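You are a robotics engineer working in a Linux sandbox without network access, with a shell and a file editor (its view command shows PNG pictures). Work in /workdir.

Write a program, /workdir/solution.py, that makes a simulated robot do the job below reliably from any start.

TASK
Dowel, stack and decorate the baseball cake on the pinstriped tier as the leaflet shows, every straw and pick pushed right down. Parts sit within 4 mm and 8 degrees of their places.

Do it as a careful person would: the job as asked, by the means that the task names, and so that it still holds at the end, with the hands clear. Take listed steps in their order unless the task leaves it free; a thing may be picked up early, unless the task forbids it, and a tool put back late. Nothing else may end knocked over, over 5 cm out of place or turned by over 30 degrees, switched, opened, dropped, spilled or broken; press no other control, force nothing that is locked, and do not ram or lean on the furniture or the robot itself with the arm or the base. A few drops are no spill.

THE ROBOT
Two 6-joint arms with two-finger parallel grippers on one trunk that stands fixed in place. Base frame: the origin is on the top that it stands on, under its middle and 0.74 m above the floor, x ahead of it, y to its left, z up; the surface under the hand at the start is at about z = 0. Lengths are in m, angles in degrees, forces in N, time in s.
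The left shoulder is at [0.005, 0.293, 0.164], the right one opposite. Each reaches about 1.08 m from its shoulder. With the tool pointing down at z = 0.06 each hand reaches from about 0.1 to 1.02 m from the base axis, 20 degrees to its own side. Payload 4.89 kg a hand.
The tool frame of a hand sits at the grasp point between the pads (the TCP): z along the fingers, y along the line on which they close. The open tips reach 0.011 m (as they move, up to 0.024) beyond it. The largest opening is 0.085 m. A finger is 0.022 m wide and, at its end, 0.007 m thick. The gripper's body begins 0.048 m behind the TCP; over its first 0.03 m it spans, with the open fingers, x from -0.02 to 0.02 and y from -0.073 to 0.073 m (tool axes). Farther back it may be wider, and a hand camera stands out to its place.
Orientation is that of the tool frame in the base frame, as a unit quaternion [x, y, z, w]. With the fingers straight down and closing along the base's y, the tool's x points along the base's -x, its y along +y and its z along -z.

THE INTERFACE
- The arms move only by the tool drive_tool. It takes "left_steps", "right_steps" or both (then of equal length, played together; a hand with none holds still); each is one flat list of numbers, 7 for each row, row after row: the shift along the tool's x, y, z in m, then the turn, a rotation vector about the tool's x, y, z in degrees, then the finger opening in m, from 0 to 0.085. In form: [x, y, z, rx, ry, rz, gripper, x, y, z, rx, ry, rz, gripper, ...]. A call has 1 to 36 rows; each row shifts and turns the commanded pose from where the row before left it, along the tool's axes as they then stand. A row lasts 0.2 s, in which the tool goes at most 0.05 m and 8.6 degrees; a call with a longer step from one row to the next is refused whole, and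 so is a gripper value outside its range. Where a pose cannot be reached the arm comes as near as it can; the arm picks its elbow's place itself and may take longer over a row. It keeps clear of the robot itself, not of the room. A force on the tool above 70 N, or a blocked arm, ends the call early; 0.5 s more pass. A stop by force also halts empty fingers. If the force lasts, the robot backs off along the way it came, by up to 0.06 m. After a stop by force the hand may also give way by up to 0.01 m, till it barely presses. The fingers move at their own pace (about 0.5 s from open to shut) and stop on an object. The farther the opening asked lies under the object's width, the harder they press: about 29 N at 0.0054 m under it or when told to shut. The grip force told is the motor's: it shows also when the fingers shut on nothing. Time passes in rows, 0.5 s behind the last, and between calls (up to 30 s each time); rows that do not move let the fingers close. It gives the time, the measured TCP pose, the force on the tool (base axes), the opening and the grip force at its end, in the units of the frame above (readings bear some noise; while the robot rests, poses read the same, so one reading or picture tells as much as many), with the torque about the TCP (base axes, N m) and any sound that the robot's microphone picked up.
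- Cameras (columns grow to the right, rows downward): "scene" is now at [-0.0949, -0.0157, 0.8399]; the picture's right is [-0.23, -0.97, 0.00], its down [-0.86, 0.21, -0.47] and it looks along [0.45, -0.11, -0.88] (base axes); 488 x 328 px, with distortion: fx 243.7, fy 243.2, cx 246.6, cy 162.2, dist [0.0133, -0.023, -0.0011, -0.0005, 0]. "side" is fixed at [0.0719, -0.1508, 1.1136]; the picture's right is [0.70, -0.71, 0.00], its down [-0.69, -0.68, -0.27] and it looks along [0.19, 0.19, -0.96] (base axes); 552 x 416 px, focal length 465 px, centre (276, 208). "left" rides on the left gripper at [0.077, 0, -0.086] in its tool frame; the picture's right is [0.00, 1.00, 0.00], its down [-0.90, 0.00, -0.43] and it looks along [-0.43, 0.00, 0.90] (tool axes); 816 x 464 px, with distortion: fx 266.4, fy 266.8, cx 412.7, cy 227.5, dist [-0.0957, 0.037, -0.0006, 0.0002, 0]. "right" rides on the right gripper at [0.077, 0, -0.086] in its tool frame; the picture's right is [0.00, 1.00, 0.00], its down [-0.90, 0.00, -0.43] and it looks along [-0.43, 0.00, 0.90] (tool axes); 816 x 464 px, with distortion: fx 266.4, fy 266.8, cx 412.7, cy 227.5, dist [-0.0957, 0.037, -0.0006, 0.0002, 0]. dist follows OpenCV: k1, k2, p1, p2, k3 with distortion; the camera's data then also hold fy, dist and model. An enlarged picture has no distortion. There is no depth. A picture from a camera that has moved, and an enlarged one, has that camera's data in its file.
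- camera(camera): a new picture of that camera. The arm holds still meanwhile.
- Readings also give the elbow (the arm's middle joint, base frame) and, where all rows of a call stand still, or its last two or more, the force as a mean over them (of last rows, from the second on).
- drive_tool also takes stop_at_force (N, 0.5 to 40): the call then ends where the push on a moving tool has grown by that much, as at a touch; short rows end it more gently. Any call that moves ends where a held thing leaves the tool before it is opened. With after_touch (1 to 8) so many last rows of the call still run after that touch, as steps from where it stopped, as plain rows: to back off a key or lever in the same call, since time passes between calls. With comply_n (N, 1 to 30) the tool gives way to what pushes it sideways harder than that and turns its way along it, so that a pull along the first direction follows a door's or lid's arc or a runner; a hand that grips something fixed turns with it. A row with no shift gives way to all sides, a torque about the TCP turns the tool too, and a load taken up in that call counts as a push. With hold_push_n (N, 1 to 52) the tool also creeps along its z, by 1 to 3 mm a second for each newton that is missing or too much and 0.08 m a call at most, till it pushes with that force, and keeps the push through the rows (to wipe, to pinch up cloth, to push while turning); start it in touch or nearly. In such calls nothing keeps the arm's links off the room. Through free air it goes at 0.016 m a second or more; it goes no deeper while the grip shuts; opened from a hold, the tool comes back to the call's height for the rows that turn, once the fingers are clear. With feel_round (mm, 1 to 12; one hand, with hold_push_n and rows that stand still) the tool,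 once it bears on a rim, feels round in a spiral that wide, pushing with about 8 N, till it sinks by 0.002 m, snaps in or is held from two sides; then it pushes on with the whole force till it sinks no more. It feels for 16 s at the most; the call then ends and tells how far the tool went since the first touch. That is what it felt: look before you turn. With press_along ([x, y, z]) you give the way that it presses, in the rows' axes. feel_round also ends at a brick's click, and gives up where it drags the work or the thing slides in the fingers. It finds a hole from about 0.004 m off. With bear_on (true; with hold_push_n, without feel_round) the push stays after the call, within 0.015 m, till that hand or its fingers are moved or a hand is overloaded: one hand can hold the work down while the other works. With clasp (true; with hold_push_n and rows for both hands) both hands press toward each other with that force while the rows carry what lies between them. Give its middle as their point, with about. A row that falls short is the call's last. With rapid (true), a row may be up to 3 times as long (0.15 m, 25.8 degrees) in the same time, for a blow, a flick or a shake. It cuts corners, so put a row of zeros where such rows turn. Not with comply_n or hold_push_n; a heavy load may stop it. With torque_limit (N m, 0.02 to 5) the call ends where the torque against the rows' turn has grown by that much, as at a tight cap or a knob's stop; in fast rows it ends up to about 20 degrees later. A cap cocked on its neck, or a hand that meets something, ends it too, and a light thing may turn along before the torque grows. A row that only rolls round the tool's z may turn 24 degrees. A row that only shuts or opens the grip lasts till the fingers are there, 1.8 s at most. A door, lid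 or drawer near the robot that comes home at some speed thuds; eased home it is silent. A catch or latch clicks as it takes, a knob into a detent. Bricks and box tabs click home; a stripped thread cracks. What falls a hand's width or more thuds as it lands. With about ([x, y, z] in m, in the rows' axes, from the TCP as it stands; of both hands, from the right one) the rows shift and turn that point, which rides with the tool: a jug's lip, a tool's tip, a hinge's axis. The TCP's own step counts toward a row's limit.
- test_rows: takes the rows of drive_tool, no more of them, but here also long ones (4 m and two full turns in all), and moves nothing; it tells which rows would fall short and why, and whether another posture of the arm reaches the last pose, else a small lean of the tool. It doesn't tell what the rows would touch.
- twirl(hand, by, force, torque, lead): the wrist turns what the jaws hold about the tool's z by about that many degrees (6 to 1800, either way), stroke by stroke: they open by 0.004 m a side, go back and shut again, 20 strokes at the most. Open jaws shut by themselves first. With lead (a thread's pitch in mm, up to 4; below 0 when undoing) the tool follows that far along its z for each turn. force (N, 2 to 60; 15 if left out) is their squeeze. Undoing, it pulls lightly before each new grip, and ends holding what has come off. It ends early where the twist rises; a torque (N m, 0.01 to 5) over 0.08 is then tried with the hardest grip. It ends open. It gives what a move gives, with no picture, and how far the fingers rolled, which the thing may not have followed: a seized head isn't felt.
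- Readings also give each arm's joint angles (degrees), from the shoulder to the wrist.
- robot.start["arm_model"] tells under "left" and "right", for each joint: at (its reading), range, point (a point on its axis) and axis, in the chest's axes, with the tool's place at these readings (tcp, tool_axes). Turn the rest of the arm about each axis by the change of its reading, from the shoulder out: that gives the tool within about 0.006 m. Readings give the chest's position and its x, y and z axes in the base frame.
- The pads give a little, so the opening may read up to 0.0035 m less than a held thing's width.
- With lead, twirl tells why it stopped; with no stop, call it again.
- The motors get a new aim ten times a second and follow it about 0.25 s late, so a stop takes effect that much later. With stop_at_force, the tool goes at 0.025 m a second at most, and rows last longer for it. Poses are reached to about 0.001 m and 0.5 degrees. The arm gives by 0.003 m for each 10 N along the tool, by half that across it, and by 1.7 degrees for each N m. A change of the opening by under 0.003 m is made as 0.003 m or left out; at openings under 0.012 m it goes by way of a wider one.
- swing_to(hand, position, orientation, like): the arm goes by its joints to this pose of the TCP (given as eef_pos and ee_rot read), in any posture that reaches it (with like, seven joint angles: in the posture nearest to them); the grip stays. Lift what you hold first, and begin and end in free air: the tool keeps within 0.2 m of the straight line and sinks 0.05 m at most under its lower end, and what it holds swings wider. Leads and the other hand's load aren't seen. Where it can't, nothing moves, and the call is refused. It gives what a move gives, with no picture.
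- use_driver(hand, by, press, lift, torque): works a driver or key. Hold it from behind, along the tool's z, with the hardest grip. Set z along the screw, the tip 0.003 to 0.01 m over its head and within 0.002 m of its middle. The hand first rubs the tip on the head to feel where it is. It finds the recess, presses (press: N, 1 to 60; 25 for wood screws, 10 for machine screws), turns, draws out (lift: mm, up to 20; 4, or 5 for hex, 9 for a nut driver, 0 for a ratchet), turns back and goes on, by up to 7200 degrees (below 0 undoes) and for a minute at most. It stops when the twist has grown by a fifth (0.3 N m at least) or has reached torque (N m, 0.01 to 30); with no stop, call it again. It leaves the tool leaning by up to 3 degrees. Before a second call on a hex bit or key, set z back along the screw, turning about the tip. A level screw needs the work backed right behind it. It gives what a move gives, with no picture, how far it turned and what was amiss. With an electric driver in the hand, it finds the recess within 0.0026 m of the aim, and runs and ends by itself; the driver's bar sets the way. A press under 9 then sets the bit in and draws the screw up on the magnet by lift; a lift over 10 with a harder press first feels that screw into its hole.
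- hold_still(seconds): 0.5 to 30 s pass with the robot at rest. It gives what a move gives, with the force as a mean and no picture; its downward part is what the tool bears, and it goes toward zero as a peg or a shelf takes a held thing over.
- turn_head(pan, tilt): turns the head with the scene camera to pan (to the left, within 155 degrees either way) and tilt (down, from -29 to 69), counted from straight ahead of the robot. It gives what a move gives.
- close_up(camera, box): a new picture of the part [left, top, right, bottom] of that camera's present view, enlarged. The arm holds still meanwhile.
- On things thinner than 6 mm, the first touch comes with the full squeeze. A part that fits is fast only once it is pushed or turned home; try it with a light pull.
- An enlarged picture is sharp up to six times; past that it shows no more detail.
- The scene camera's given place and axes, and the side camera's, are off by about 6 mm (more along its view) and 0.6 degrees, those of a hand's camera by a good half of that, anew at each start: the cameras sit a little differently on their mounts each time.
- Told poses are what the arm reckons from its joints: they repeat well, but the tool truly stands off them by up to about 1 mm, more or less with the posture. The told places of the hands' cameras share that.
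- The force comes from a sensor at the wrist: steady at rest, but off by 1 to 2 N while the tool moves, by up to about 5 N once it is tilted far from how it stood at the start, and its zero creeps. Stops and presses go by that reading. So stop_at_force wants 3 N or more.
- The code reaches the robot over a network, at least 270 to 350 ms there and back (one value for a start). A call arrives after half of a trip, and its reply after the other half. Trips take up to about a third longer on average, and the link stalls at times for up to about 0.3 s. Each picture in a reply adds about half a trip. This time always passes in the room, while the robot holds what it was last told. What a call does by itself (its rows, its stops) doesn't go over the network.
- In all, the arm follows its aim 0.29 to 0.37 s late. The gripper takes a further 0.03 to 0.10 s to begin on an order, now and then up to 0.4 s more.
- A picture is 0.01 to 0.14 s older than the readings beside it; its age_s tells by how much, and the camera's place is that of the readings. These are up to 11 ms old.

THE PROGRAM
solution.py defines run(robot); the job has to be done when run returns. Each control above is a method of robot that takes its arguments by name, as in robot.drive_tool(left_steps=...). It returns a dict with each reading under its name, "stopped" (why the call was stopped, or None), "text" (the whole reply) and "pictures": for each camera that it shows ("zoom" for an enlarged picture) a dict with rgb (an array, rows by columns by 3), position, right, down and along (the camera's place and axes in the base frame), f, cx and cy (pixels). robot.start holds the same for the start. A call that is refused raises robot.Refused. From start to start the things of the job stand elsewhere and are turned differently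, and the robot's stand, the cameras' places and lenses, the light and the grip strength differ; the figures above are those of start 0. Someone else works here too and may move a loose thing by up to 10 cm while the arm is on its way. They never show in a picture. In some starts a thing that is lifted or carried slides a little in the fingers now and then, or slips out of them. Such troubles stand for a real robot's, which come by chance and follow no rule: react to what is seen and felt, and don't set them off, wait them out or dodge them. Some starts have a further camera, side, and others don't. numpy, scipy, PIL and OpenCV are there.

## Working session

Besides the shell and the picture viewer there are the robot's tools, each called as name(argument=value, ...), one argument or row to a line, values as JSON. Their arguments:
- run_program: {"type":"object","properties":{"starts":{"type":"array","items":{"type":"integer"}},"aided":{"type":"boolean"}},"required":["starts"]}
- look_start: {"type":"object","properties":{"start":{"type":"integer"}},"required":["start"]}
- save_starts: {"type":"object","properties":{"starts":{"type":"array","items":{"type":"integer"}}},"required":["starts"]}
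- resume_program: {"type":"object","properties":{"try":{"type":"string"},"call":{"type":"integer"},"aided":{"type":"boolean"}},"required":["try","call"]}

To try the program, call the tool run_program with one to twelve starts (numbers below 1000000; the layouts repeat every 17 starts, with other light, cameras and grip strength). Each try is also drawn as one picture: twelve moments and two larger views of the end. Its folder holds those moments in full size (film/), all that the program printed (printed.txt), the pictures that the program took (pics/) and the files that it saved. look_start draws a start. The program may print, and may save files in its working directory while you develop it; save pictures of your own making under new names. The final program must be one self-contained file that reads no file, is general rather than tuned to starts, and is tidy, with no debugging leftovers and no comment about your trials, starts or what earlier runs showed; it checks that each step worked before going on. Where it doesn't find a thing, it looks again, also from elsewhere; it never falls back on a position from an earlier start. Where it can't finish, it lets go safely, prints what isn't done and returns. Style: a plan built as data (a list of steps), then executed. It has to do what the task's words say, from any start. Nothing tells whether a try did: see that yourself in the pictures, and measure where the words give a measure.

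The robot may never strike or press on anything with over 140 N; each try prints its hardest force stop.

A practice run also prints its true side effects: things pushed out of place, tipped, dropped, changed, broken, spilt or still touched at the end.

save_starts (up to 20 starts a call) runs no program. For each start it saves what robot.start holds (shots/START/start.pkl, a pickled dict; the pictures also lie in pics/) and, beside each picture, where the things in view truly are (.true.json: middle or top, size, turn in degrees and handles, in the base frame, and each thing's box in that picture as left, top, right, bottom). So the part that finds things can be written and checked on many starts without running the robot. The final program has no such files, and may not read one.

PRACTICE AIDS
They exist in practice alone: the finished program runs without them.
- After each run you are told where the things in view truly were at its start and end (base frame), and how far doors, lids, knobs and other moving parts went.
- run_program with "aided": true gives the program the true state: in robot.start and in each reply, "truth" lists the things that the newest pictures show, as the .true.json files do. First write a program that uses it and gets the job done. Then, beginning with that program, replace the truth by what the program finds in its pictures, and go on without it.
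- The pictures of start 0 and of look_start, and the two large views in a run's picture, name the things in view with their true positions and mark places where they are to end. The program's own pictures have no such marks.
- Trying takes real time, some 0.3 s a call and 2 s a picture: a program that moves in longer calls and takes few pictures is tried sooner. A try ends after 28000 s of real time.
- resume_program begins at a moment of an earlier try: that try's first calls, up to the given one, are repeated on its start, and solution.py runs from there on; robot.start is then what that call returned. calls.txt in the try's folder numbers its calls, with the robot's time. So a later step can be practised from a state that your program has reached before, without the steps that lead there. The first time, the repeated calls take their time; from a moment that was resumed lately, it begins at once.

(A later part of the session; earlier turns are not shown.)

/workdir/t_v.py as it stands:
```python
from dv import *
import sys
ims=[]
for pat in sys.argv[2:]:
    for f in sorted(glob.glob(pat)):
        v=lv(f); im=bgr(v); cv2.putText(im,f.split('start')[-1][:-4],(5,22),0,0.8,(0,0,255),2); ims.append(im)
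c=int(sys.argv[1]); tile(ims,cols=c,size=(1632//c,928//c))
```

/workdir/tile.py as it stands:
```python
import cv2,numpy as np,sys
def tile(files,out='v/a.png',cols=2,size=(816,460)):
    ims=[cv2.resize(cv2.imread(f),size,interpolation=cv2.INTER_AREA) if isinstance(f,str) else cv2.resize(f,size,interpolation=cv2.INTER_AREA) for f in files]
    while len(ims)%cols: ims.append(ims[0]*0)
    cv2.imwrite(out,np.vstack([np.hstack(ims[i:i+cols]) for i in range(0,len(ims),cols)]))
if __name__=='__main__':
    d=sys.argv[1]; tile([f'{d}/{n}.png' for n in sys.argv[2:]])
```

```bash
cd /workdir; sed -n '/== ball/,$p' runs/077_start86/log.txt | cut -c1-170 | head -50; echo; sed -n '/== ball/,/== candle 1/p' runs/077_start93/log.txt | cut -c1-170; cat src/p7_sticks.py
```

```text
 526 == ball
 532 measure ball 0.96 [0. 0.]
 532 ball [ 0.5775 -0.2312  0.    ] False base[0.577, -0.231, 0.039] y-160.0 t0 z[0.0, 0.078]
 536 stance right 0.1 0
 548 rod 0.64 [ 2.5 -0.3  0. ]
 552 ball [-0.2 -0.1  0. ]
 557 ball [ 0.5 -0.1  0. ]
 575 pinch [  0.5  -0.4 -24.7] 0.08 15.4
 583 TROUBLE the ball has slipped out 
 583 == ball
 589 measure base 0.83 [2. 2.]
 592 measure ball 0.28 [ 24. -12.]
 592 lying 0.1 0.03 [ 0.5657 -0.0354  0.0455] [-0.4618 -0.639  -0.6152]
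 592 lying 0.23 -0.01 [ 0.6121 -0.2417  0.0455] [ 0.3624 -0.4587 -0.8113]
 603 lying 0.12 0.49 [0.4575 0.0005 0.0455] [-0.9444  0.2166  0.2474]
 603 lying 0.29 -0.0 [0.5652 0.1389 0.0455] [ 0.4565  0.5119 -0.7277]
 603 lying 0.31 -0.12 [0.5481 0.2401 0.0455] [ 0.54    0.5325 -0.6518]
 616 measure ball 0.18 [ -6. -16.]
 616 lying 0.15 0.32 [ 0.4091 -0.0021  0.0455] [-0.9954 -0.0705 -0.0657]
 622 measure ball 0.15 [  8. -16.]
 622 lying 0.07 0.5 [ 0.3757 -0.0338  0.0455] [0.9704 0.0512 0.2359]
 628 measure ball 0.06 [24. 24.]
 628 lying 0.12 0.5 [ 0.3799 -0.0745  0.0455] [-0.396   0.8872  0.2368]
 635 measure ball 0.19 [24.  6.]
 635 lying 0.14 0.44 [ 0.3812 -0.0513  0.0455] [-0.8012 -0.5626  0.204 ]
 635 ball [ 0.3812 -0.0513  0.    ] (78, 35) base[0.377, -0.035, 0.208] y-114.0 t0 z[0.169, 0.247]
 635 TROUBLE the ball lies where it cannot be stood up 
 635 == ball
 651 measure base 0.88 [ 0. -2.]
 655 measure ball 0.38 [-16. -10.]
 655 lying 0.07 0.5 [ 0.3687 -0.0148  0.0455] [ 0.0514 -0.973   0.225 ]
 661 measure ball 0.44 [2. 2.]
 661 lying 0.11 0.47 [ 0.3877 -0.0503  0.0455] [-0.6224  0.7503  0.2231]
 667 measure ball 0.32 [-16. -24.]
 667 lying 0.12 0.49 [ 0.3502 -0.0344  0.0455] [ 0.9296 -0.2932  0.2235]
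 672 measure ball 0.15 [ -6. -22.]
 672 lying 0.13 0.44 [ 0.3281 -0.044   0.0455] [0.0765 0.9729 0.2182]
 672 ball [ 0.3281 -0.044   0.    ] (77, -94) base[0.373, -0.036, 0.208] y-110.0 t0 z[0.169, 0.247]
 672 TROUBLE the ball lies where it cannot be stood up 
 672 == ball
 696 measure base 0.87 [-2. -2.]
 700 measure ball 0.03 [ 4. -8.]
 700 lying 0.13 0.48 [ 0.363  -0.0313  0.0455] [-0.7443 -0.6263  0.2321]
 705 measure ball 0.01 [24. 18.]
 705 lying 0.12 0.5 [ 0.3814 -0.071   0.0455] [-0.4931  0.8335  0.2493]
 712 measure ball 0.28 [  0. -12.]
 712 lying 0.17 0.29 [ 0.3725 -0.0558  0.0455] [ 0.5481 -0.5713 -0.6108]
 717 measure ball 0.18 [ 10. -24.]
 717 lying 0.18 0.28 [ 0.3894 -0.0373  0.0455] [ 0.7447 -0.3418 -0.5732]
 717 ball [ 0.3894 -0.0373  0.    ] (125, 155) base[0.379, -0.254, 0.045] y-8.0 t89 z[-0.01, 0.1]

 552 == ball
 556 measure ball 0.96 [0. 0.]
 556 ball [ 0.4385 -0.6753  0.    ] False base[0.439, -0.676, 0.039] y46.0 t0 z[0.0, 0.078]
 556 stance right 0.4 0
 569 rod 0.69 [-0.9 -0.7  0. ]
 575 ball [0.4 0.  0. ]
 580 ball [-0.6  0.   0. ]
 598 pinch [  0.3  -0.1 -28. ] 0.0808 14.2
 602 TROUBLE the ball has slipped out 
 602 == ball
 609 measure base 0.96 [0. 0.]
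 613 measure ball 0.97 [ 2. -8.]
 616 measure ball 0.97 [0. 0.]
 616 ball [ 0.4402 -0.683   0.    ] False base[0.44, -0.684, 0.039] y47.0 t0 z[0.0, 0.078]
 616 stance right 0.4 0
 630 rod 0.68 [-1.  -0.9  0. ]
 635 ball [0.2 0.  0. ]
 640 ball [-0.2 -0.1  0. ]
 659 pinch [ -0.   -0.1 -24.1] 0.0811 15.7
 678 thread False [ 0.3 -0.2 -8.1] 15.0
 684 seat [ 0.3681 -0.426   0.1688] 14.8 [ 0.6  0.4 -2.2]
 692 measure ball 0.96 [0. 0.]
 692 stacked [-0.6601 -1.2124] 0.4100896538009806 pins[0.369, -0.425, 0.054] y-89.0 t0 z[0.0, 0.107] base[0.368, -0.426, 0.208] y-89.0 t0 z[0.169, 0.247]
 692 == candle 1


# ---------------------------------------------------------------- straws, rod and picks

STICK_OPENING, HOVER = 0.03, 0.014
PAD_MIDDLE, SWING_STEP = 0.011, 4             # where a stick can pivot, beyond the TCP; degrees
FLAG_PLAY = np.array([0, 4, -4, 8, -8])       # how far a flag may stand askew between the pads
SCAN = ((0, 0), (-0.004, 0), (0.004, 0), (0, 0.003), (0, -0.003), (-0.008, 0), (0.008, 0))
DITHER = [np.zeros(3)] * 2 + ring(0.0014, (0, 180, 90, 270)) + ring(0.0028, range(0, 360, 60))


@dataclass
class Seat:
    """Where a kind of stick belongs: a hole of a tier, and the stick's turn against the tier."""
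    kind: str
    tier: str
    hole: np.ndarray
    turn: float = 0.0

    def mouth(self, rig):
        return rig.the(self.tier).point(self.hole, TOPS[self.tier])

    def yaw(self, rig):
        return rig.the(self.tier).yaw + self.turn

    def occupant(self, rig):
        return next((stick for stick in rig.all(self.kind, placed=True)
                     if apart(stick.foot, self.mouth(rig)) < 0.008), None)

    def fill(self, rig, stick):
        stick.foot = self.mouth(rig) - STICKS[self.kind].sink * UP
        stick.on, stick.yaw = rig.the(self.tier), self.yaw(rig)


def stick_job(rig, seat, stick):
    kind, mouth = STICKS[stick.kind], seat.mouth(rig)
    pick = Visit(stick.foot + kind.grip * UP, max(RACK_TOP - kind.racked + 0.015, 0.045), STICK_OPENING,
                 [stick.top - 0.003 * UP], [stick])
    depth = min(kind.sink, kind.grip - finger_reach(0) - 0.002)
    place = Visit(mouth + (kind.grip - depth) * UP, depth + HOVER, kind.width + 0.012,
                  [mouth + 0.003 * UP], [stick], rig.the(seat.tier))
    if not kind.flat:
        return Job(pick, place)
    turns = seat.yaw(rig) - stick.yaw + np.arange(0, 360, kind.flat)
    if stick.kind == 'star':
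        return Job(pick, place, stick.yaw + np.array([0, 180]), turns)
    return Job(pick, place, stick.yaw + 180 + FLAG_PLAY, turns, yaw_costs=abs(FLAG_PLAY) / 2)


def spare_sticks(rig, kind):
    """Those still in their rack, first the ones that are most in the right arm's way."""
    return sorted(rig.all(kind, placed=False), key=lambda stick: rig.right.arm.distance(stick.foot))


def rehearse_stick(rig, seat):
    if seat.occupant(rig):
        return 0.0
    for stick in spare_sticks(rig, seat.kind):
        cost = least_cost(rig, stick_job(rig, seat, stick))
        if np.isfinite(cost):
            seat.fill(rig, stick)
            return cost
    return np.inf


def plan_stick(rig, seat):
    trouble = Trouble(f'no {seat.kind} is left')
    for stick in spare_sticks(rig, seat.kind):
        try:
            return stick, choose_stance(rig, stick_job(rig, seat, stick))
        except Trouble as error:
            trouble = error
    raise trouble


def pinch_stick(hand, kind):
    """Shuts the fingers on a stick, no harder than it takes to hold it."""
    for number, pinch in enumerate(kind.pinches):
        if number:
            hand.grip(kind.width + 0.009)
        hand.grip(kind.width - pinch)
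        note('grip', pinch, hand.width, hand.squeeze)  # dev
        if hand.squeeze > 3.5:
            return


def take_stick(stance, stick):
    """Draws the stick out of its rack."""
    hand, kind = stance.hand, STICKS[stick.kind]
    hand.opening = STICK_OPENING
    hand.travel(stance.picking[-1])
    view = close_up(hand, [stick.top, stick.top - 0.03 * UP], 0.035)
    seen, score = fit_stick(view, stick)
    keepv(view, 'pre_' + stick.kind, stick=stick.foot, yaw=stick.yaw, kind=stick.kind)  # dev
    note('pre', stick.kind, round(score, 2), round(likeness([view], seen), 2), ((seen.foot - stick.foot)[:2] * 1000).round(1))  # dev
    if score < 0.2 or likeness([view], seen) < 0.3:
        raise Trouble(f'the {stick.kind} is not where it was')
    spot, above = seen.foot + kind.grip * UP, hand.position[2]
    hand.go(at_height(spot, above - 0.008), stance.pick_axes)
    touched = hand.feel(spot, stance.pick_axes, step=0.005, force=5)
    if not touched:
        pinch_stick(hand, kind)
    if touched or not hand.gripping or abs(hand.width - kind.width) > 0.004:
        hand.release(STICK_OPENING)
        hand.go(at_height(hand.position, above))
        raise Trouble(f'the fingers have missed the {stick.kind}')
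    hand.take(stick)
    hand.rise(stance.job.pick.rise, step=0.015)


def move_tip(hand, axes, place, **options):
    """Takes the held stick's end to a place, or till it touches something."""
    return hand.feel(place - axes @ hand.hold, axes, **options)


def back_out(hand, mouth):
    """Lifts the held stick's end off the top that it has met; if that came early, it hangs lower."""
    if hand.held_foot[2] > mouth[2] + 0.001:
        note('hangs lower', hand.held_foot[2] - mouth[2], hand.force)  # dev
        hand.note_foot(at_height(hand.held_foot, mouth[2] - 0.001))
    hand.rise(mouth[2] + 0.005 - hand.held_foot[2], step=0.004)


def hover(hand, axes, mouth, offset):
    """Takes the held stick's end to a place just above the hole; a touch counts if it comes twice."""
    for _ in range(3):
        if not all(move_tip(hand, axes, mouth + offset, step=step) for step in (0.002, 0.001)):
            return
        back_out(hand, mouth)


def look_at_tip(hand, mouth):
    view = close_up(hand, [hand.held_foot + 0.025 * UP, mouth], 0.018)
    keepv(view, 'aim_' + hand.held.kind, tip=hand.held_foot, hole=mouth, kind=hand.held.kind)  # dev
    return view


def find_hole(hand, mouth):
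    """Where a hole is seen, or None; the held stick steps aside while it hides too much of it."""
    back, side = -unit(at_height(hand.axes[:, 0], 0)), hand.axes[:, 1]
    for aside in (None, 0.007 * (back + side), -0.014 * side):
        if aside is not None:
            hand.feel(hand.position + aside, step=0.002)
        seen = fit_hole(look_at_tip(hand, mouth), mouth, hand.held_foot, STICKS[hand.held.kind].stem)
        if seen is not None:
            return seen
    return None


def find_tip(hand, axes, mouth):
    """Notes where the held stick's end is, by holding its edge in front of the dark hole; tells whether it showed."""
    stem, ray = STICKS[hand.held.kind].stem, mouth - hand.position - axes @ CAMERA
    away = unit(at_height(ray, 0))
    height = min(stem * -ray[2] / (ray @ away), HOVER)
    offsets, wanted = list(SCAN), 0.33
    while offsets:
        hover(hand, axes, mouth, offsets.pop(0) @ np.array([away, axes[:, 1]]) + height * UP)
        seen, clearness = fit_tip(look_at_tip(hand, mouth), at_height(mouth, hand.held_foot[2]), stem, hand.position)
        if clearness > wanted:
            hand.note_foot(seen)
            if clearness > 0.5:
                return True
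            offsets, wanted = list(SCAN), min(clearness + 0.08, 0.5)
    return False


def right_stick(stance, axes, mouth):
    """A pennant can swing between the pads; tilts the hand back for as long as it hides the hole. Gives the axes."""
    hand, swing = stance.hand, turn('y', SWING_STEP)
    for _ in range(12 if STICKS[hand.held.kind].lean else 0):
        move_tip(hand, axes, mouth + HOVER * UP - 0.008 * unit(at_height(axes[:, 0], 0)), step=0.004)
        if hole_is_bare(look_at_tip(hand, mouth), mouth):
            break
        joints = hand.arm.solve(hand.position, axes @ swing.T)
        if (hand.space([hand.held]).gaps(joints, hand.opening) < LEAST_GAP).any():
            raise OutOfReach(f'the {hand.held.kind} has swung too far')
        pivot = PAD_MIDDLE * unit(hand.hold)
        hand.hold, hand.load[:, :3] = pivot + swing @ (hand.hold - pivot), hand.load[:, :3] @ swing.T
        axes, stance.pick_axes, stance.place_axes = np.array([axes, stance.pick_axes, stance.place_axes]) @ swing.T
    return axes


def sound_tip(hand, axes, mouth):
    """Draws the held stick out, and notes how low it hangs by touching the rim of the hole with it."""
    rim = mouth - 0.005 * unit(at_height(axes[:, 0], 0))
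    hand.rise(mouth[2] + 0.025 - hand.held_foot[2], step=0.004)
    move_tip(hand, axes, rim + 0.025 * UP, step=0.002)
    if move_tip(hand, axes, rim - 0.032 * UP, step=0.0007):
        note('sounded', hand.held_foot[2] - mouth[2])  # dev
        hand.note_foot(at_height(hand.held_foot, mouth[2] - 0.001))


def enter_hole(hand, axes, mouth, forces):
    """Feels whether the held stick's end goes into a hole here."""
    hover(hand, axes, mouth, 0.0025 * UP)
    for force in forces:
        move_tip(hand, axes, mouth - 0.008 * UP, step=0.0007, force=force)
        note('entry', force, ((hand.held_foot - mouth) * 1000).round(1))  # dev
        if hand.held_foot[2] < mouth[2] - 0.0052:
            return True
    return False


def push_home(hand, axes, mouth, sink):
    """Pushes the held stick down till it bottoms, or as far as the fingers can follow; gives the depth.

    If the fingers go on past the bottom, they have slid down the stick, and that counts as no depth."""
    level, limit = mouth - axes @ hand.hold, STICKS[hand.held.kind].grip - finger_reach(0) - 0.002
    hand.feel(level - (limit if limit < sink else sink - 0.009) * UP, axes, step=0.003, force=4)
    for force in (4, 5.5):
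        if limit > sink or level[2] - hand.position[2] < limit - 0.002:
            hand.feel(level - min(sink + 0.008, limit) * UP, axes, force=force)
        note('home', round((level[2] - hand.position[2]) * 1000, 1), bool(hand.rig.state['stopped']))  # dev
        if level[2] - hand.position[2] > min(sink, limit) - 0.007:
            break
    depth = level[2] - hand.position[2]
    return depth if depth < sink + 0.0055 else 0.0


def sink_stick(stance, axes, mouth, sink):
    """Works the held stick into a hole that is `sink` deep; a straw is later pressed the rest of the way."""
    hand = stance.hand
    enough = min(sink - 0.007, 0.025 if 'straw' in hand.held.kind else sink)
    for offset in DITHER:
        axes = right_stick(stance, axes, mouth)
        forces = (3, 5) if find_tip(hand, axes, mouth) else (3,)
        if enter_hole(hand, axes, mouth + offset, forces):
            if push_home(hand, axes, mouth + offset, sink) > enough:
                return
            sound_tip(hand, axes, mouth)
        back_out(hand, mouth)
    raise Trouble(f'the {hand.held.kind} does not go into its hole')


def return_stick(stance):
    """Stands the held stick in its rack again."""
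    hand, stick, place = stance.hand, stance.hand.held, stance.job.place
    if apart(hand.position, place.spot) < 0.01:
        hand.go(at_height(hand.position, place.spot[2] + place.rise), step=0.008)
    hand.travel(stance.picking[-1])
    slot = at_height(stick.foot, RACK_TOP)
    seen = find_hole(hand, slot)
    sink_stick(stance, stance.pick_axes, slot if seen is None else seen, RACK_TOP - stick.foot[2])
    hand.release(STICK_OPENING)
    hand.rise(stance.job.pick.rise)


def insert_stick(stance, mouth):
    """Sets the held stick into a hole and lets go; gives where the hole was seen."""
    hand, kind = stance.hand, STICKS[stance.hand.held.kind]
    hand.travel(stance.placing[-1])
    mouth = find_hole(hand, mouth)
    if mouth is None:
        raise Trouble('the hole is not where it was')
    sink_stick(stance, stance.place_axes, mouth, kind.sink)
    hand.release(kind.width + 0.012)
    return mouth


def press_straw(hand, straw):
    """Presses a straw flush with the shut finger tips."""
    above = hand.position
    hand.grip(0.004)
    flush = straw.top + finger_reach(0) * UP
    hand.feel(flush + 0.024 * UP, step=0.004)
    hand.feel(flush + 0.0005 * UP, force=5)
    hand.go(above)


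def check_stick(hand, stick):
    """Makes sure by a close picture that the stick stands in its hole, and a straw flush."""
    for _ in range(3):
        view = close_up(hand, [stick.top, stick.top - 0.02 * UP], 0.03)
        keepv(view, 'after_' + stick.kind, stick=stick.foot, yaw=stick.yaw, kind=stick.kind)  # dev
        if 'straw' in stick.kind:
            pride = straw_pride(view, stick)
            note('pride', pride)  # dev
            if pride is None:
                break
            if pride < 0.0025:
                return
            press_straw(hand, stick)
        else:
            seen, score = fit_stick(view, stick)
            note('stands', round(score, 2), round(likeness([view], seen), 2), ((seen.foot - stick.foot)[:2] * 1000).round(1))  # dev
            if score > 0.18 and likeness([view], seen) > 0.2:
                return
            break
    raise Trouble(f'the {stick.kind} is not seen to be home')


def set_stick(rig, seat):
    stick = seat.occupant(rig)
    if stick:
        hand = go_and_look(rig.hands, stick.top, 0.15, tilts=(20, 30, 10), ignore=rig.things)
        check_stick(hand, stick)
        return
    stick, stance = plan_stick(rig, seat)
    hand = stance.hand
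    try:
        take_stick(stance, stick)
        mouth = insert_stick(stance, seat.mouth(rig))
    except Trouble:
        if hand.held and hand.gripping:
            return_stick(stance)
        raise
    seat.fill(rig, stick)
    stick.foot = at_height(mouth, stick.foot[2])
    hand.rise(0.04)
    check_stick(hand, stick)
    note('true', brief(sorted(tr(rig, stick.kind.split()[-1]), key=lambda t: apart(t['centre'], mouth))[:1]), mouth)  # dev
```

```bash
cd /workdir; python3 - <<'E'
import cv2,glob
from tile import tile
im=cv2.imread('runs/077_start86/film.png'); print(im.shape)
E
python3 t_v.py 3 $(ls runs/077_start86/*examine_ball.pkl runs/077_start86/*relocate.pkl runs/077_start86/*examine_base.pkl | sort | tail -n +3 | head -9); grep -c . runs/077_start86/calls.txt; awk '$2>570 && $2<720' runs/077_start86/calls.txt | cut -c1-120 | head -60
```

```text
(1000, 1280, 3)
297
230 570.4 s drive_tool
231 573.2 s drive_tool
232 574.7 s drive_tool
233 576.9 s drive_tool
234 580.0 s drive_tool
235 583.1 s drive_tool
236 584.4 s drive_tool
237 586.5 s drive_tool
238 589.0 s drive_tool
239 589.4 s close_up
240 592.0 s drive_tool
241 592.4 s close_up
242 593.1 s camera
243 602.8 s drive_tool
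244 603.2 s camera
245 615.9 s drive_tool
246 616.3 s close_up
247 622.5 s drive_tool
248 622.8 s close_up
249 628.5 s drive_tool
250 628.9 s close_up
251 634.6 s drive_tool
252 634.9 s close_up
253 651.4 s drive_tool
254 651.8 s close_up
255 655.4 s drive_tool
256 655.8 s close_up
257 660.9 s drive_tool
258 661.2 s close_up
259 666.7 s drive_tool
260 667.0 s close_up
261 672.5 s drive_tool
262 672.9 s close_up
263 695.8 s drive_tool
264 696.1 s close_up
265 699.7 s drive_tool
266 700.1 s close_up
267 705.4 s drive_tool
268 705.7 s close_up
269 711.5 s drive_tool
270 711.8 s close_up
271 717.4 s drive_tool
272 717.9 s close_up
```

View /workdir/v/a.png

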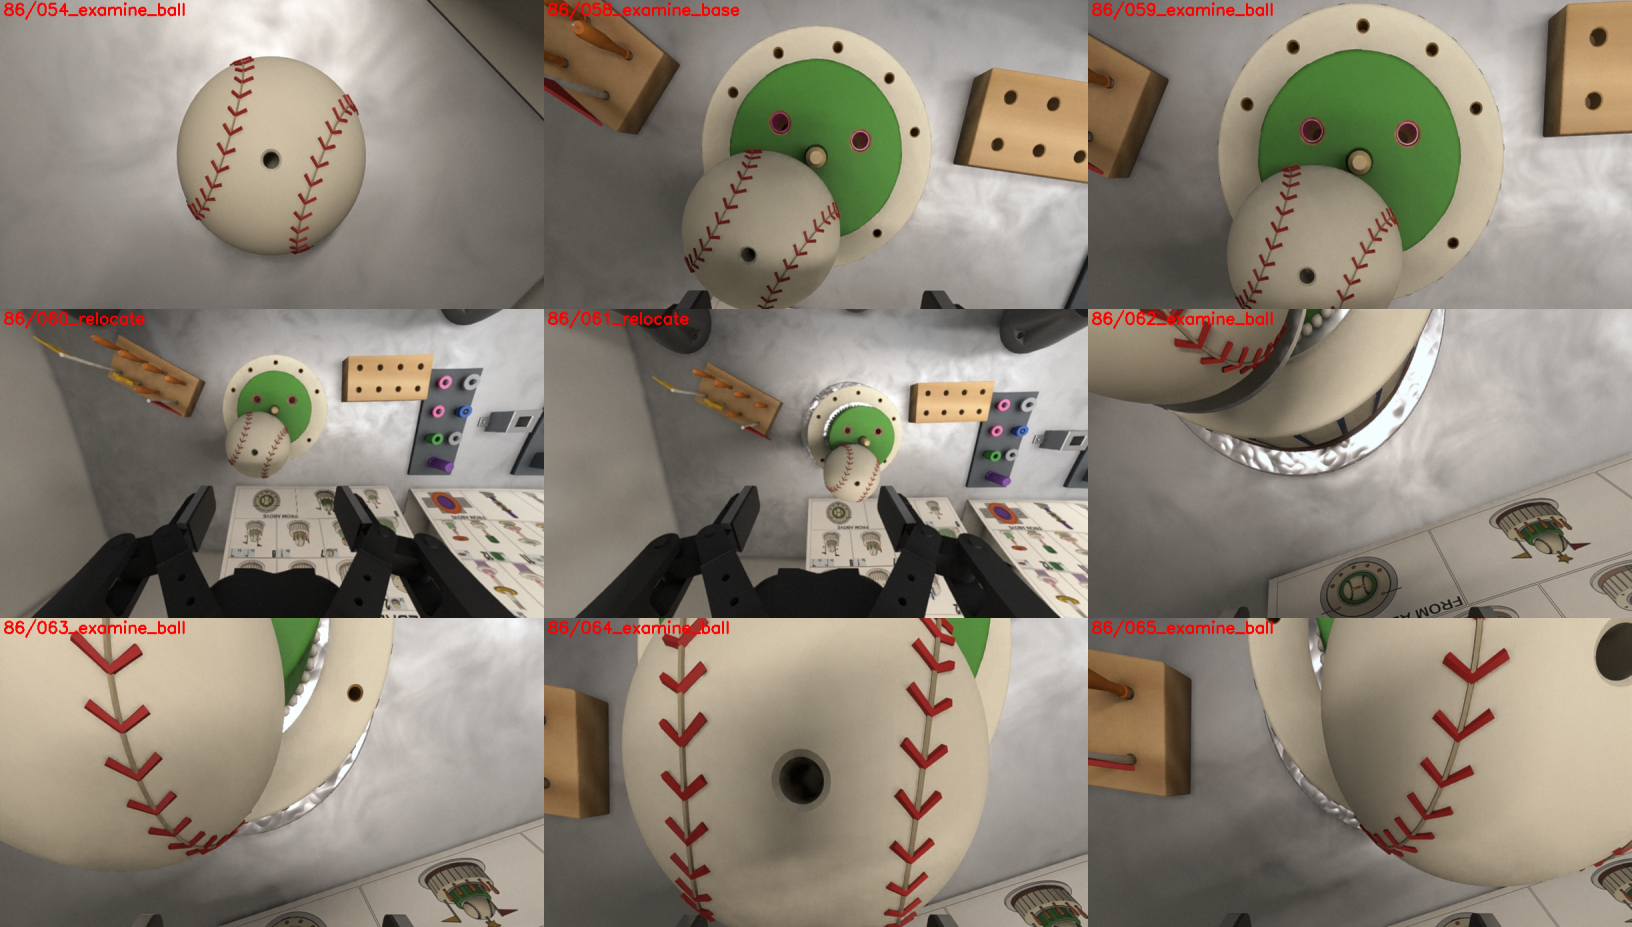

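```bash
cd /workdir; python3 - <<'E'
import cv2,glob
from tile import tile
ims=[]
for s in range(85,97):
    im=cv2.imread('runs/077_start%d/film.png'%s)
    ims.append(im)
cv2.imwrite('v/b.png',ims[3])
E
cat src/p8_grass.py
```

```text
# ---------------------------------------------------------------- the grass tier

CLASP_OPENING, CLASP_HEIGHT, CLASP_PUSH = 0.07, 0.031, 8.0
CARRY_HEIGHT = 0.218
ROD_DITHER = [np.zeros(3)] + ring(0.0035, range(0, 360, 60)) + ring(0.0065, range(30, 390, 40))


@dataclass
class Leeway:
    """What the hands may do to get at the grass tier."""
    leans: tuple
    stand_off: float    # of the fingers from the tier, on their way down and up
    skew: float         # how far from opposite the hands may stand
    beyond: float       # how far they may feel their way down past the bench that is known to be free


EASY_LEANS, STEEP_LEANS = (22, 26, 30, 38, 46, -12, -22), (14, 8, -4)
LEEWAYS = [Leeway(EASY_LEANS, 0.012, 0, 0.0), Leeway(EASY_LEANS, 0.007, 18, 0.01),
           Leeway(EASY_LEANS + STEEP_LEANS, 0.006, 30, 0.02)]


@dataclass(frozen=True)
class Side:
    """How one hand's open fingers lie against the grass tier."""
    azimuth: float
    lean: float         # outward; above 0 with the camera on the inside, else on the outside

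    def pose(self, foot, twist=0.0, stand_off=0.0):
        sine, cosine = np.sin(np.radians(abs(self.lean))), np.cos(np.radians(self.lean))
        reach, azimuth = finger_reach(CLASP_OPENING), self.azimuth + twist
        radius = np.sqrt(GRASS_RADIUS ** 2 - CLASP_OPENING ** 2 / 4) + reach * sine + 0.011 * cosine - 0.004
        height = CLASP_HEIGHT + reach * cosine - 0.011 * sine
        return (foot + (radius + stand_off) * toward(azimuth) + height * UP,
                fingers_down(azimuth + 180 * (self.lean > 0), self.lean))

    def postures(self, arm, stations):
        return arm.solve(*map(np.array, zip(*(self.pose(*station) for station in stations))))


def clasp_stations(start, goal, twist, stand_off):
    """The tier's way as (foot, twist, stand-off of the hands)."""
    high = [at_height(foot, CARRY_HEIGHT) for foot in (start, goal)]
    return [(start, 0, stand_off), (start, 0, 0), (start + 0.09 * UP, 0, stand_off),
            *((high[0] + share * (high[1] - high[0]), share * twist, 0) for share in np.linspace(0, 1, 5)),
            (goal + 0.05 * UP, twist, stand_off), (goal, twist, 0), (goal, twist, stand_off)]


def crowding(gap):
    """The cost of tight gaps; inf if one is too tight."""
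    cost = ((np.maximum(0.015 - gap, 0) / 0.005) ** 2).sum(-1)
    return np.where((gap < LEAST_GAP + 0.0005).any(-1), np.inf, cost)


def plan_clasp(rig, grass, goal, twist):
    """The best way to carry the tier between both hands, as (cost, sides, twist), or None."""
    leeway = LEEWAYS[rig.tightness]
    stations, options = clasp_stations(grass.foot, goal, twist, leeway.stand_off), []
    for hand, offset in zip(rig.hands, (0, 180)):
        sides = [Side(azimuth + offset, lean) for azimuth in range(0, 360, 6) for lean in leeway.leans]
        joints = np.array([side.postures(hand.arm, stations) for side in sides])
        fluent = np.flatnonzero(abs(np.diff(joints, axis=1)).max((1, 2)) < 60)
        space = hand.space([grass], partner=False)
        space.room = replace(rig.room, neighbour=rig.room.neighbour + leeway.beyond)
        gap = space.gaps(joints[fluent].reshape(-1, 6), CLASP_OPENING).reshape(-1, len(stations), LOAD + 1).min(1)
        gap[:, HOUSING] = np.minimum(gap[:, HOUSING], space.shoulder_gap(hand.joints[0], joints[fluent, -1, 0]))
        cost = crowding(gap) + np.maximum(25 - joints[fluent, :, 2].min(1), 0) / 5
        options.append([(c + 3 * (sides[i].lean < 0) + abs(abs(sides[i].lean) - 36) / 20, sides[i], joints[i])
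                        for c, i in zip(cost, fluent) if np.isfinite(c)])
    pairs = [(a[0] + b[0] + skew / 4, a, b) for a, b in itertools.product(*options)
             if (skew := abs(wrap(b[1].azimuth - a[1].azimuth - 180))) <= leeway.skew
             and max(a[1].lean, b[1].lean) > 10]
    best = None
    for cost, a, b in sorted(pairs, key=lambda pair: pair[0]):
        if best and best[0] <= cost:
            break
        bodies = [hand.arm.body(option[2], CLASP_OPENING)[:2] for hand, option in zip(rig.hands, (a, b))]
        gap = gap_between(*bodies[0], *bodies[1]).min()
        cost += (max(0.03 - gap, 0) / 0.01) ** 2
        if gap > 0.008 and (best is None or cost < best[0]):
            best = (cost, (a[1], b[1]), twist)
    return best


def best_clasp(rig):
    """The cost, the hands' sides and the turn for stacking the grass tier."""
    grass, base = rig.the('grass'), rig.the('base')
    least = wrap(base.yaw - grass.yaw, 120)
    plans = [plan_clasp(rig, grass, base.top, twist)
             for twist in (least, least - 120 * np.sign(least)) if abs(twist) < 95]
    return min(filter(None, plans), key=lambda plan: plan[0] + abs(plan[2]) / 20, default=(np.inf, None, 0))


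def rehearse_grass(rig):
    grass, base = rig.the('grass'), rig.the('base')
    cost = 0.0 if grass.placed else best_clasp(rig)[0]
    grass.foot, grass.yaw, grass.on = base.top, base.yaw, base
    return cost


class Clasp:
    """Both hands, with the grass tier between their open fingers."""

    def __init__(self, rig, sides):
        self.rig, self.sides, self.grass = rig, dict(zip(rig.hands, sides)), rig.the('grass')
        self.eye = min(rig.hands, key=lambda hand: abs(self.sides[hand].lean - 28))
        self.held_span, self.stand_off = None, LEEWAYS[rig.tightness].stand_off

    middle = property(lambda self: (self.rig.left.position + self.rig.right.position) / 2)
    span = property(lambda self: apart(self.rig.left.position, self.rig.right.position))
    force = property(lambda self: self.rig.left.force + self.rig.right.force)

    @property
    def firm(self):
        left, right = self.rig.hands
        return (left.force - right.force) @ unit(left.position - right.position) / 2 > 0.75 * CLASP_PUSH

    def poses(self, rise, stand_off):
        return {hand: side.pose(self.grass.foot + rise * UP, 0, stand_off) for hand, side in self.sides.items()}

    def move(self, poses, step, **options):
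        """Takes each hand straight to its pose."""
        for _ in range(4):
            way = max(np.linalg.norm(position - hand.position) for hand, (position, _) in poses.items())
            shares = np.r_[eased(np.array([0, way / step + 1e-6])), 1, 1]
            stopped = self.rig.drive({hand: hand.between(*pose, shares) for hand, pose in poses.items()},
                                     **options)
            self.eye.check(stopped)
            if not stopped:
                return

    def sight(self):
        """Notes where the tier stands, by a picture from between the fingers."""
        view = close_up(self.eye, self.grass.top, 0.07)
        keepv(view, 'clasp')  # dev
        seen = fit_tier(view, self.grass, 0.007)
        if seen is None:
            raise Trouble('the grass tier is not where it was')
        note('grass', ((seen.foot - self.grass.foot) * 1000).round(1), round(seen.yaw - self.grass.yaw, 1))  # dev
        self.grass.foot = seen.foot

    def sight_held(self):
        """Notes how far the held tier has sunk and turned between the hands; tells whether it was seen."""
        view = close_up(self.eye, self.grass.top - 0.008 * UP, 0.06)
        keepv(view, 'held_grass')  # dev
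        seen = fit_squeezed_grass(view, self.grass)
        if seen:
            note('held', ((seen.foot - self.grass.foot) * 1000).round(1), round(seen.yaw - self.grass.yaw, 1), seen.foot, round(seen.yaw, 1), brief(tr(self.rig, 'grass')))  # dev
            self.grass.foot, self.grass.yaw = at_height(self.grass.foot, seen.foot[2]), seen.yaw
        return seen is not None

    def reach(self):
        """Brings the hands above the tier."""
        above = {hand: hand.arm.solve(*pose)[0] for hand, pose in self.poses(0.09, self.stand_off).items()}
        first, second = sorted(above, key=lambda hand: -hand.arm.distance(self.grass.foot))
        for hand in above:
            hand.opening = CLASP_OPENING
        second.make_way(np.linspace(first.joints, above[first], 8))
        first.travel(above[first])
        if second.way_to(above[second])[1] < -0.005:
            first.make_way(densely(second.way_to(above[second], partner=False)[0] or [above[second]] * 2)[::-3])
            second.travel(above[second])
            first.travel(above[first], shoo=False)
        else:
            second.travel(above[second], shoo=False)

    def close(self):
        """Lowers the hands beside the tier and presses them against it."""
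        self.sight()
        self.move(self.poses(0, self.stand_off), 0.004, stop_at_force=5)
        self.sight()
        self.move(self.poses(0, 0.002), 0.002)
        if not self.press():
            raise Trouble('the hands find nothing between them')
        self.held_span = self.span

    def press(self):
        """Lets the hands press on the spot till they hold firmly; tells whether they do."""
        for _ in range(3):
            self.play(np.zeros(3), 0.0, np.zeros(12))
            if self.firm:
                return True
        return False

    def open(self):
        """Takes the hands apart and up."""
        self.held_span = None
        self.move({hand: (hand.position + self.stand_off * unit(at_height(hand.position - self.middle, 0)),
                          hand.axes) for hand in self.sides}, 0.004)
        rise = max(self.grass.top[2] + 0.08 - self.middle[2], 0.02)
        self.move({hand: (hand.position + rise * UP, hand.axes) for hand in self.sides}, 0.02)

    def play(self, shift, twist, parts):
        """One call that shifts and turns the tier in these parts, with both hands pressing on it."""
        rig, grass, steps = self.rig, self.grass, {}
        for hand in rig.hands:
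            axes, rows = hand.axes, []
            for part in parts:
                rows += [*(axes.T @ shift * part), *(axes.T @ UP * twist * part), CLASP_OPENING]
                axes = turn('z', twist * part) @ axes
            steps[f'{hand.name}_steps'] = np.round(rows, 6).tolist()
        about = rig.right.axes.T @ (grass.foot + CLASP_HEIGHT * UP - rig.right.position)
        before, axes = self.middle, self.eye.axes
        stopped = rig.call('drive_tool', **steps, about=about.tolist(), clasp=True,
                           hold_push_n=CLASP_PUSH)['stopped']
        turned = heading((self.eye.axes @ axes.T)[:, 0])
        grass.foot = self.middle + turn('z', turned) @ (grass.foot - before)
        grass.yaw += turned
        note('carry', (stopped or '')[:30], grass.foot, round(self.span * 1000, 1), rig.left.force, rig.right.force)  # dev
        if self.held_span and self.span < self.held_span - 0.008:
            self.held_span = None
            rig.note_fall(grass, grass.foot, rig.the('base'))
            raise Trouble('the grass tier has slipped out')
        self.eye.check(stopped)
        return stopped

    def carry(self, foot, yaw=None, step=0.007):
        """Takes the tier straight to this place and yaw, in short legs."""
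        for _ in range(30):
            shift, twist = foot - self.grass.foot, 0.0 if yaw is None else yaw - self.grass.yaw
            rows = max(np.linalg.norm(shift) / step, np.hypot(*shift[:2]) / 0.0035, abs(twist) / 1.5, 1e-6)
            legs = np.ceil(rows / 14)
            parts = np.diff(eased(np.array([0, rows / legs])), prepend=0) / legs
            stopped = self.play(shift, twist, parts)
            if np.hypot(*shift[:2]) > 0.01 and not self.firm:
                self.press()
            if not stopped and legs == 1:
                break
        if np.linalg.norm(foot - self.grass.foot) > 0.006:
            raise Trouble('the hands fall short with the grass tier')

    def lift(self, height, step=0.007):
        self.carry(at_height(self.grass.foot, height), step=step)

    def lower(self, height, step):
        """Goes down in steps, giving way sideways, till something takes the weight; tells whether it did."""
        free, aim = self.force, self.grass.foot.copy()
        while aim[2] > height + 1e-4:
            push = self.force - free
            if np.hypot(*push[:2]) > 2:
                aim += 0.0007 * unit(at_height(push, 0))
            aim[2] = max(aim[2] - step, height)
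            self.carry(aim, step=0.004)
            if (self.force - free)[2] > 3.5:
                return True
        return False

    def bring_over(self, foot, yaw):
        """Takes the tier to a place high above this one, checking on the way that it is still held well."""
        for place, place_yaw in ((self.grass.foot, self.grass.yaw), (foot, yaw)):
            self.carry(at_height(place, CARRY_HEIGHT), place_yaw)
            if not self.sight_held():
                raise Trouble('the grass tier is not seen between the hands')
            if self.grass.foot[2] < CARRY_HEIGHT - 0.004:
                self.lift(CARRY_HEIGHT)

    def thread(self, rod, yaw):
        """Lowers the tier over the rod."""
        for offset in ROD_DITHER:
            self.carry(rod.top + offset + 0.007 * UP, yaw, step=0.003)
            if not self.lower(rod.top[2] - 0.01, 0.0017):
                self.lower(BASE_TOP + 0.026, 0.008)
                if self.grass.foot[2] < BASE_TOP + 0.035:
                    return
            self.lift(rod.top[2] + 0.009, step=0.004)
            self.sight_held()
        raise Trouble('the grass tier does not find the rod')

    def land(self, height, yaw):
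        """Sets the tier down, softly, from a little above."""
        if self.sight_held():
            self.carry(at_height(self.grass.foot, height + 0.006), yaw, step=0.004)
        self.lower(height - 0.004, 0.0013)
        self.grass.foot = at_height(self.grass.foot, height)

    def put_back(self, start):
        if apart(self.grass.foot, start.foot) > 0.01:
            self.lift(CARRY_HEIGHT + 0.01)
            self.carry(at_height(start.foot, CARRY_HEIGHT + 0.01), start.yaw)
        self.lift(min(self.grass.foot[2], start.foot[2] + 0.03))
        self.land(start.foot[2], start.yaw)


def sits_right(tier, base, period):
    return (tier.placed and apart(tier.foot, base.foot) < 0.005
            and abs(wrap(tier.yaw - base.yaw, period)) < 5)


def move_grass(rig):
    """Carries the grass tier onto the base tier, or only turns it if it is there already."""
    grass, base, rod = rig.the('grass'), rig.the('base'), rig.the('rod')
    _, sides, twist = best_clasp(rig)
    if sides is None:
        rig.tightness = min(rig.tightness + 1, len(LEEWAYS) - 1)
        raise Trouble('the hands cannot both get at the grass tier')
    note(sides, twist)  # dev
    clasp, yaw = Clasp(rig, sides), grass.yaw + twist
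    clasp.reach()
    start = replace(grass)
    try:
        clasp.close()
        clasp.lift(start.foot[2] + 0.012, step=0.003)
        if not grass.placed:
            clasp.bring_over(rod.foot, yaw)
            clasp.thread(rod, yaw)
        clasp.land(BASE_TOP, yaw)
        grass.on = base
    except Trouble:
        if clasp.held_span:
            clasp.put_back(start)
        raise
    finally:
        clasp.open()


def stack_grass(rig):
    grass, base = rig.the('grass'), rig.the('base')
    examine(rig.hands, grass)
    if not sits_right(grass, base, 120):
        move_grass(rig)
        examine(rig.hands, grass)
    note('stacked', (grass.foot - base.foot)[:2] * 1000, wrap(grass.yaw - base.yaw, 120), brief(tr(rig, 'grass', 'pinstr')))  # dev
    if not sits_right(grass, base, 120):
        raise Trouble('the grass tier does not sit right')
```

View /workdir/v/b.png

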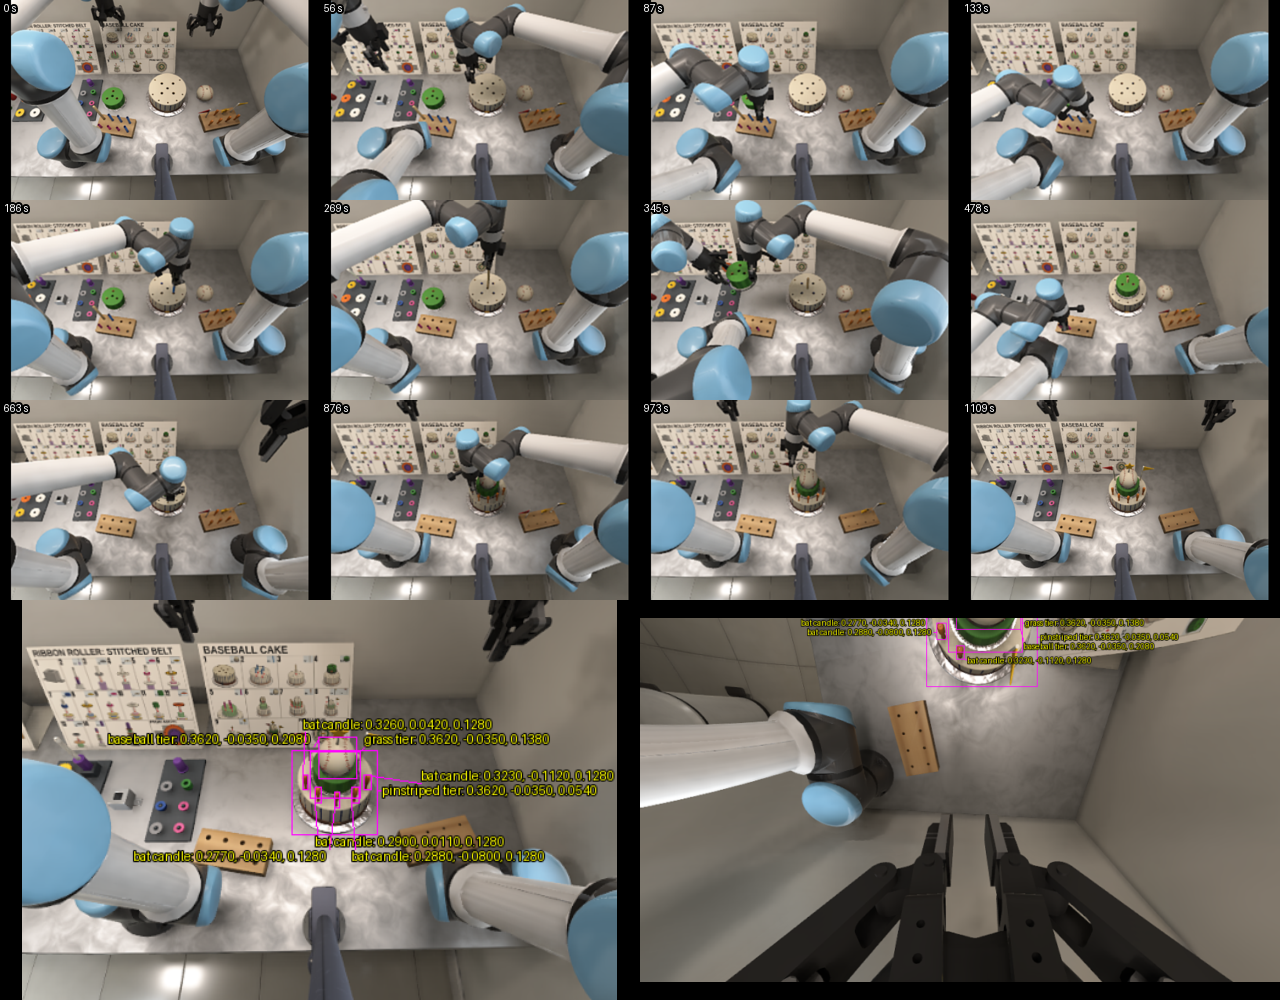

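```bash
cd /workdir; python3 - <<'E'
import cv2,glob,re,json,numpy as np
from tile import tile
ims=[]
for s in range(85,97):
    d='runs/077_start%d'%s
    im=cv2.imread(sorted(glob.glob(d+'/film/*.png'))[-1])
    hsv=cv2.cvtColor(im,cv2.COLOR_BGR2HSV); m=cv2.inRange(hsv,(40,120,50),(75,255,255)); n,l,st,c=cv2.connectedComponentsWithStats(m); x,y=c[1+st[1:,4].argmax()].astype(int)
    im=cv2.copyMakeBorder(im,80,80,80,80,0)[y+80-62:y+80+48,x+80-70:x+80+70]
    im=cv2.resize(im,(400,314),interpolation=cv2.INTER_CUBIC); cv2.putText(im,str(s),(5,22),0,0.8,(0,0,255),2); ims.append(im)
tile(ims,cols=4,size=(400,314))
E
for s in 85 87 88 89 90 91 92 93 94 95 96; do echo -n "$s: "; sed -n '/== candle 1/,$p' runs/077_start$s/log.txt | awk '/home/{h=$3} /grip/{g=$5} /stands/{printf "%s/%sN/%s ", h, g, $3} /TROUBLE|hangs|sounded/{printf "[%s] ", $2}'; echo; done
```

```text
85: 22.5/18.4N/0.76 22.4/18.9N/0.86 22.1/18.8N/0.75 22.5/18.6N/1.15 21.7/18.0N/0.81 23.3/4.2N/0.76 23.9/4.0N/0.43 22.1/4.7N/0.93 
87: 21.9/16.4N/1.04 21.9/15.5N/0.84 22.1/15.9N/0.96 22.2/15.9N/1.0 22.2/15.2N/0.87 23.7/3.6N/0.73 23.5/4.4N/0.49 22.8/4.6N/0.88 
88: 22.0/22.0N/1.03 22.0/22.8N/0.79 22.3/20.9N/1.15 22.2/23.2N/0.8 24.1/22.2N/0.91 23.2/5.5N/0.61 23.3/5.0N/0.43 22.2/22.6N/0.5 
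89: 22.3/18.2N/0.93 22.5/18.8N/0.97 19.3/18.4N/0.84 22.6/19.3N/0.94 22.0/18.9N/1.13 24.1/4.0N/0.76 25.6/4.5N/0.55 22.1/3.6N/0.95 
90: 21.9/16.7N/0.79 22.4/18.5N/0.71 22.0/21.0N/0.89 22.3/17.8N/1.02 22.3/22.5N/1.1 23.6/5.9N/0.78 23.5/5.5N/0.66 22.2/4.5N/0.92 
91: 22.9/18.2N/1.09 23.3/19.1N/0.8 21.5/18.8N/0.96 23.7/18.6N/0.87 24.7/18.2N/0.8 24.2/19.7N/0.31 26.1/4.0N/0.79 21.9/15.0N/0.94 
92: 22.2/22.0N/0.9 22.3/21.5N/0.86 21.9/21.8N/0.88 22.0/22.1N/1.07 22.1/21.9N/0.89 23.8/3.6N/0.7 24.2/3.6N/0.54 22.8/15.7N/0.93 
93: 22.0/20.1N/0.93 22.8/21.0N/1.04 22.1/20.6N/0.72 24.7/19.9N/0.72 24.3/20.2N/1.01 23.4/4.8N/0.62 26.4/5.2N/0.34 22.6/4.2N/0.86 
94: 21.9/17.5N/1.14 21.8/16.8N/0.95 21.9/17.1N/1.16 21.9/17.2N/0.93 21.9/17.3N/1.16 23.5/4.2N/0.75 23.5/4.5N/0.55 22.1/4.1N/0.92 
95: 22.4/18.0N/0.94 22.5/19.9N/1.09 22.3/19.8N/0.97 25.7/17.4N/0.79 22.8/20.5N/0.8 23.4/6.9N/0.44 23.6/5.5N/0.73 22.8/3.7N/0.87 
96: 21.9/19.5N/0.92 21.7/19.6N/0.86 [sounded] 22.8/17.4N/1.09 22.0/19.3N/1.06 22.0/19.4N/0.84 23.2/4.8N/0.63 23.2/4.8N/0.55 22.6/4.2N/0.97 
```

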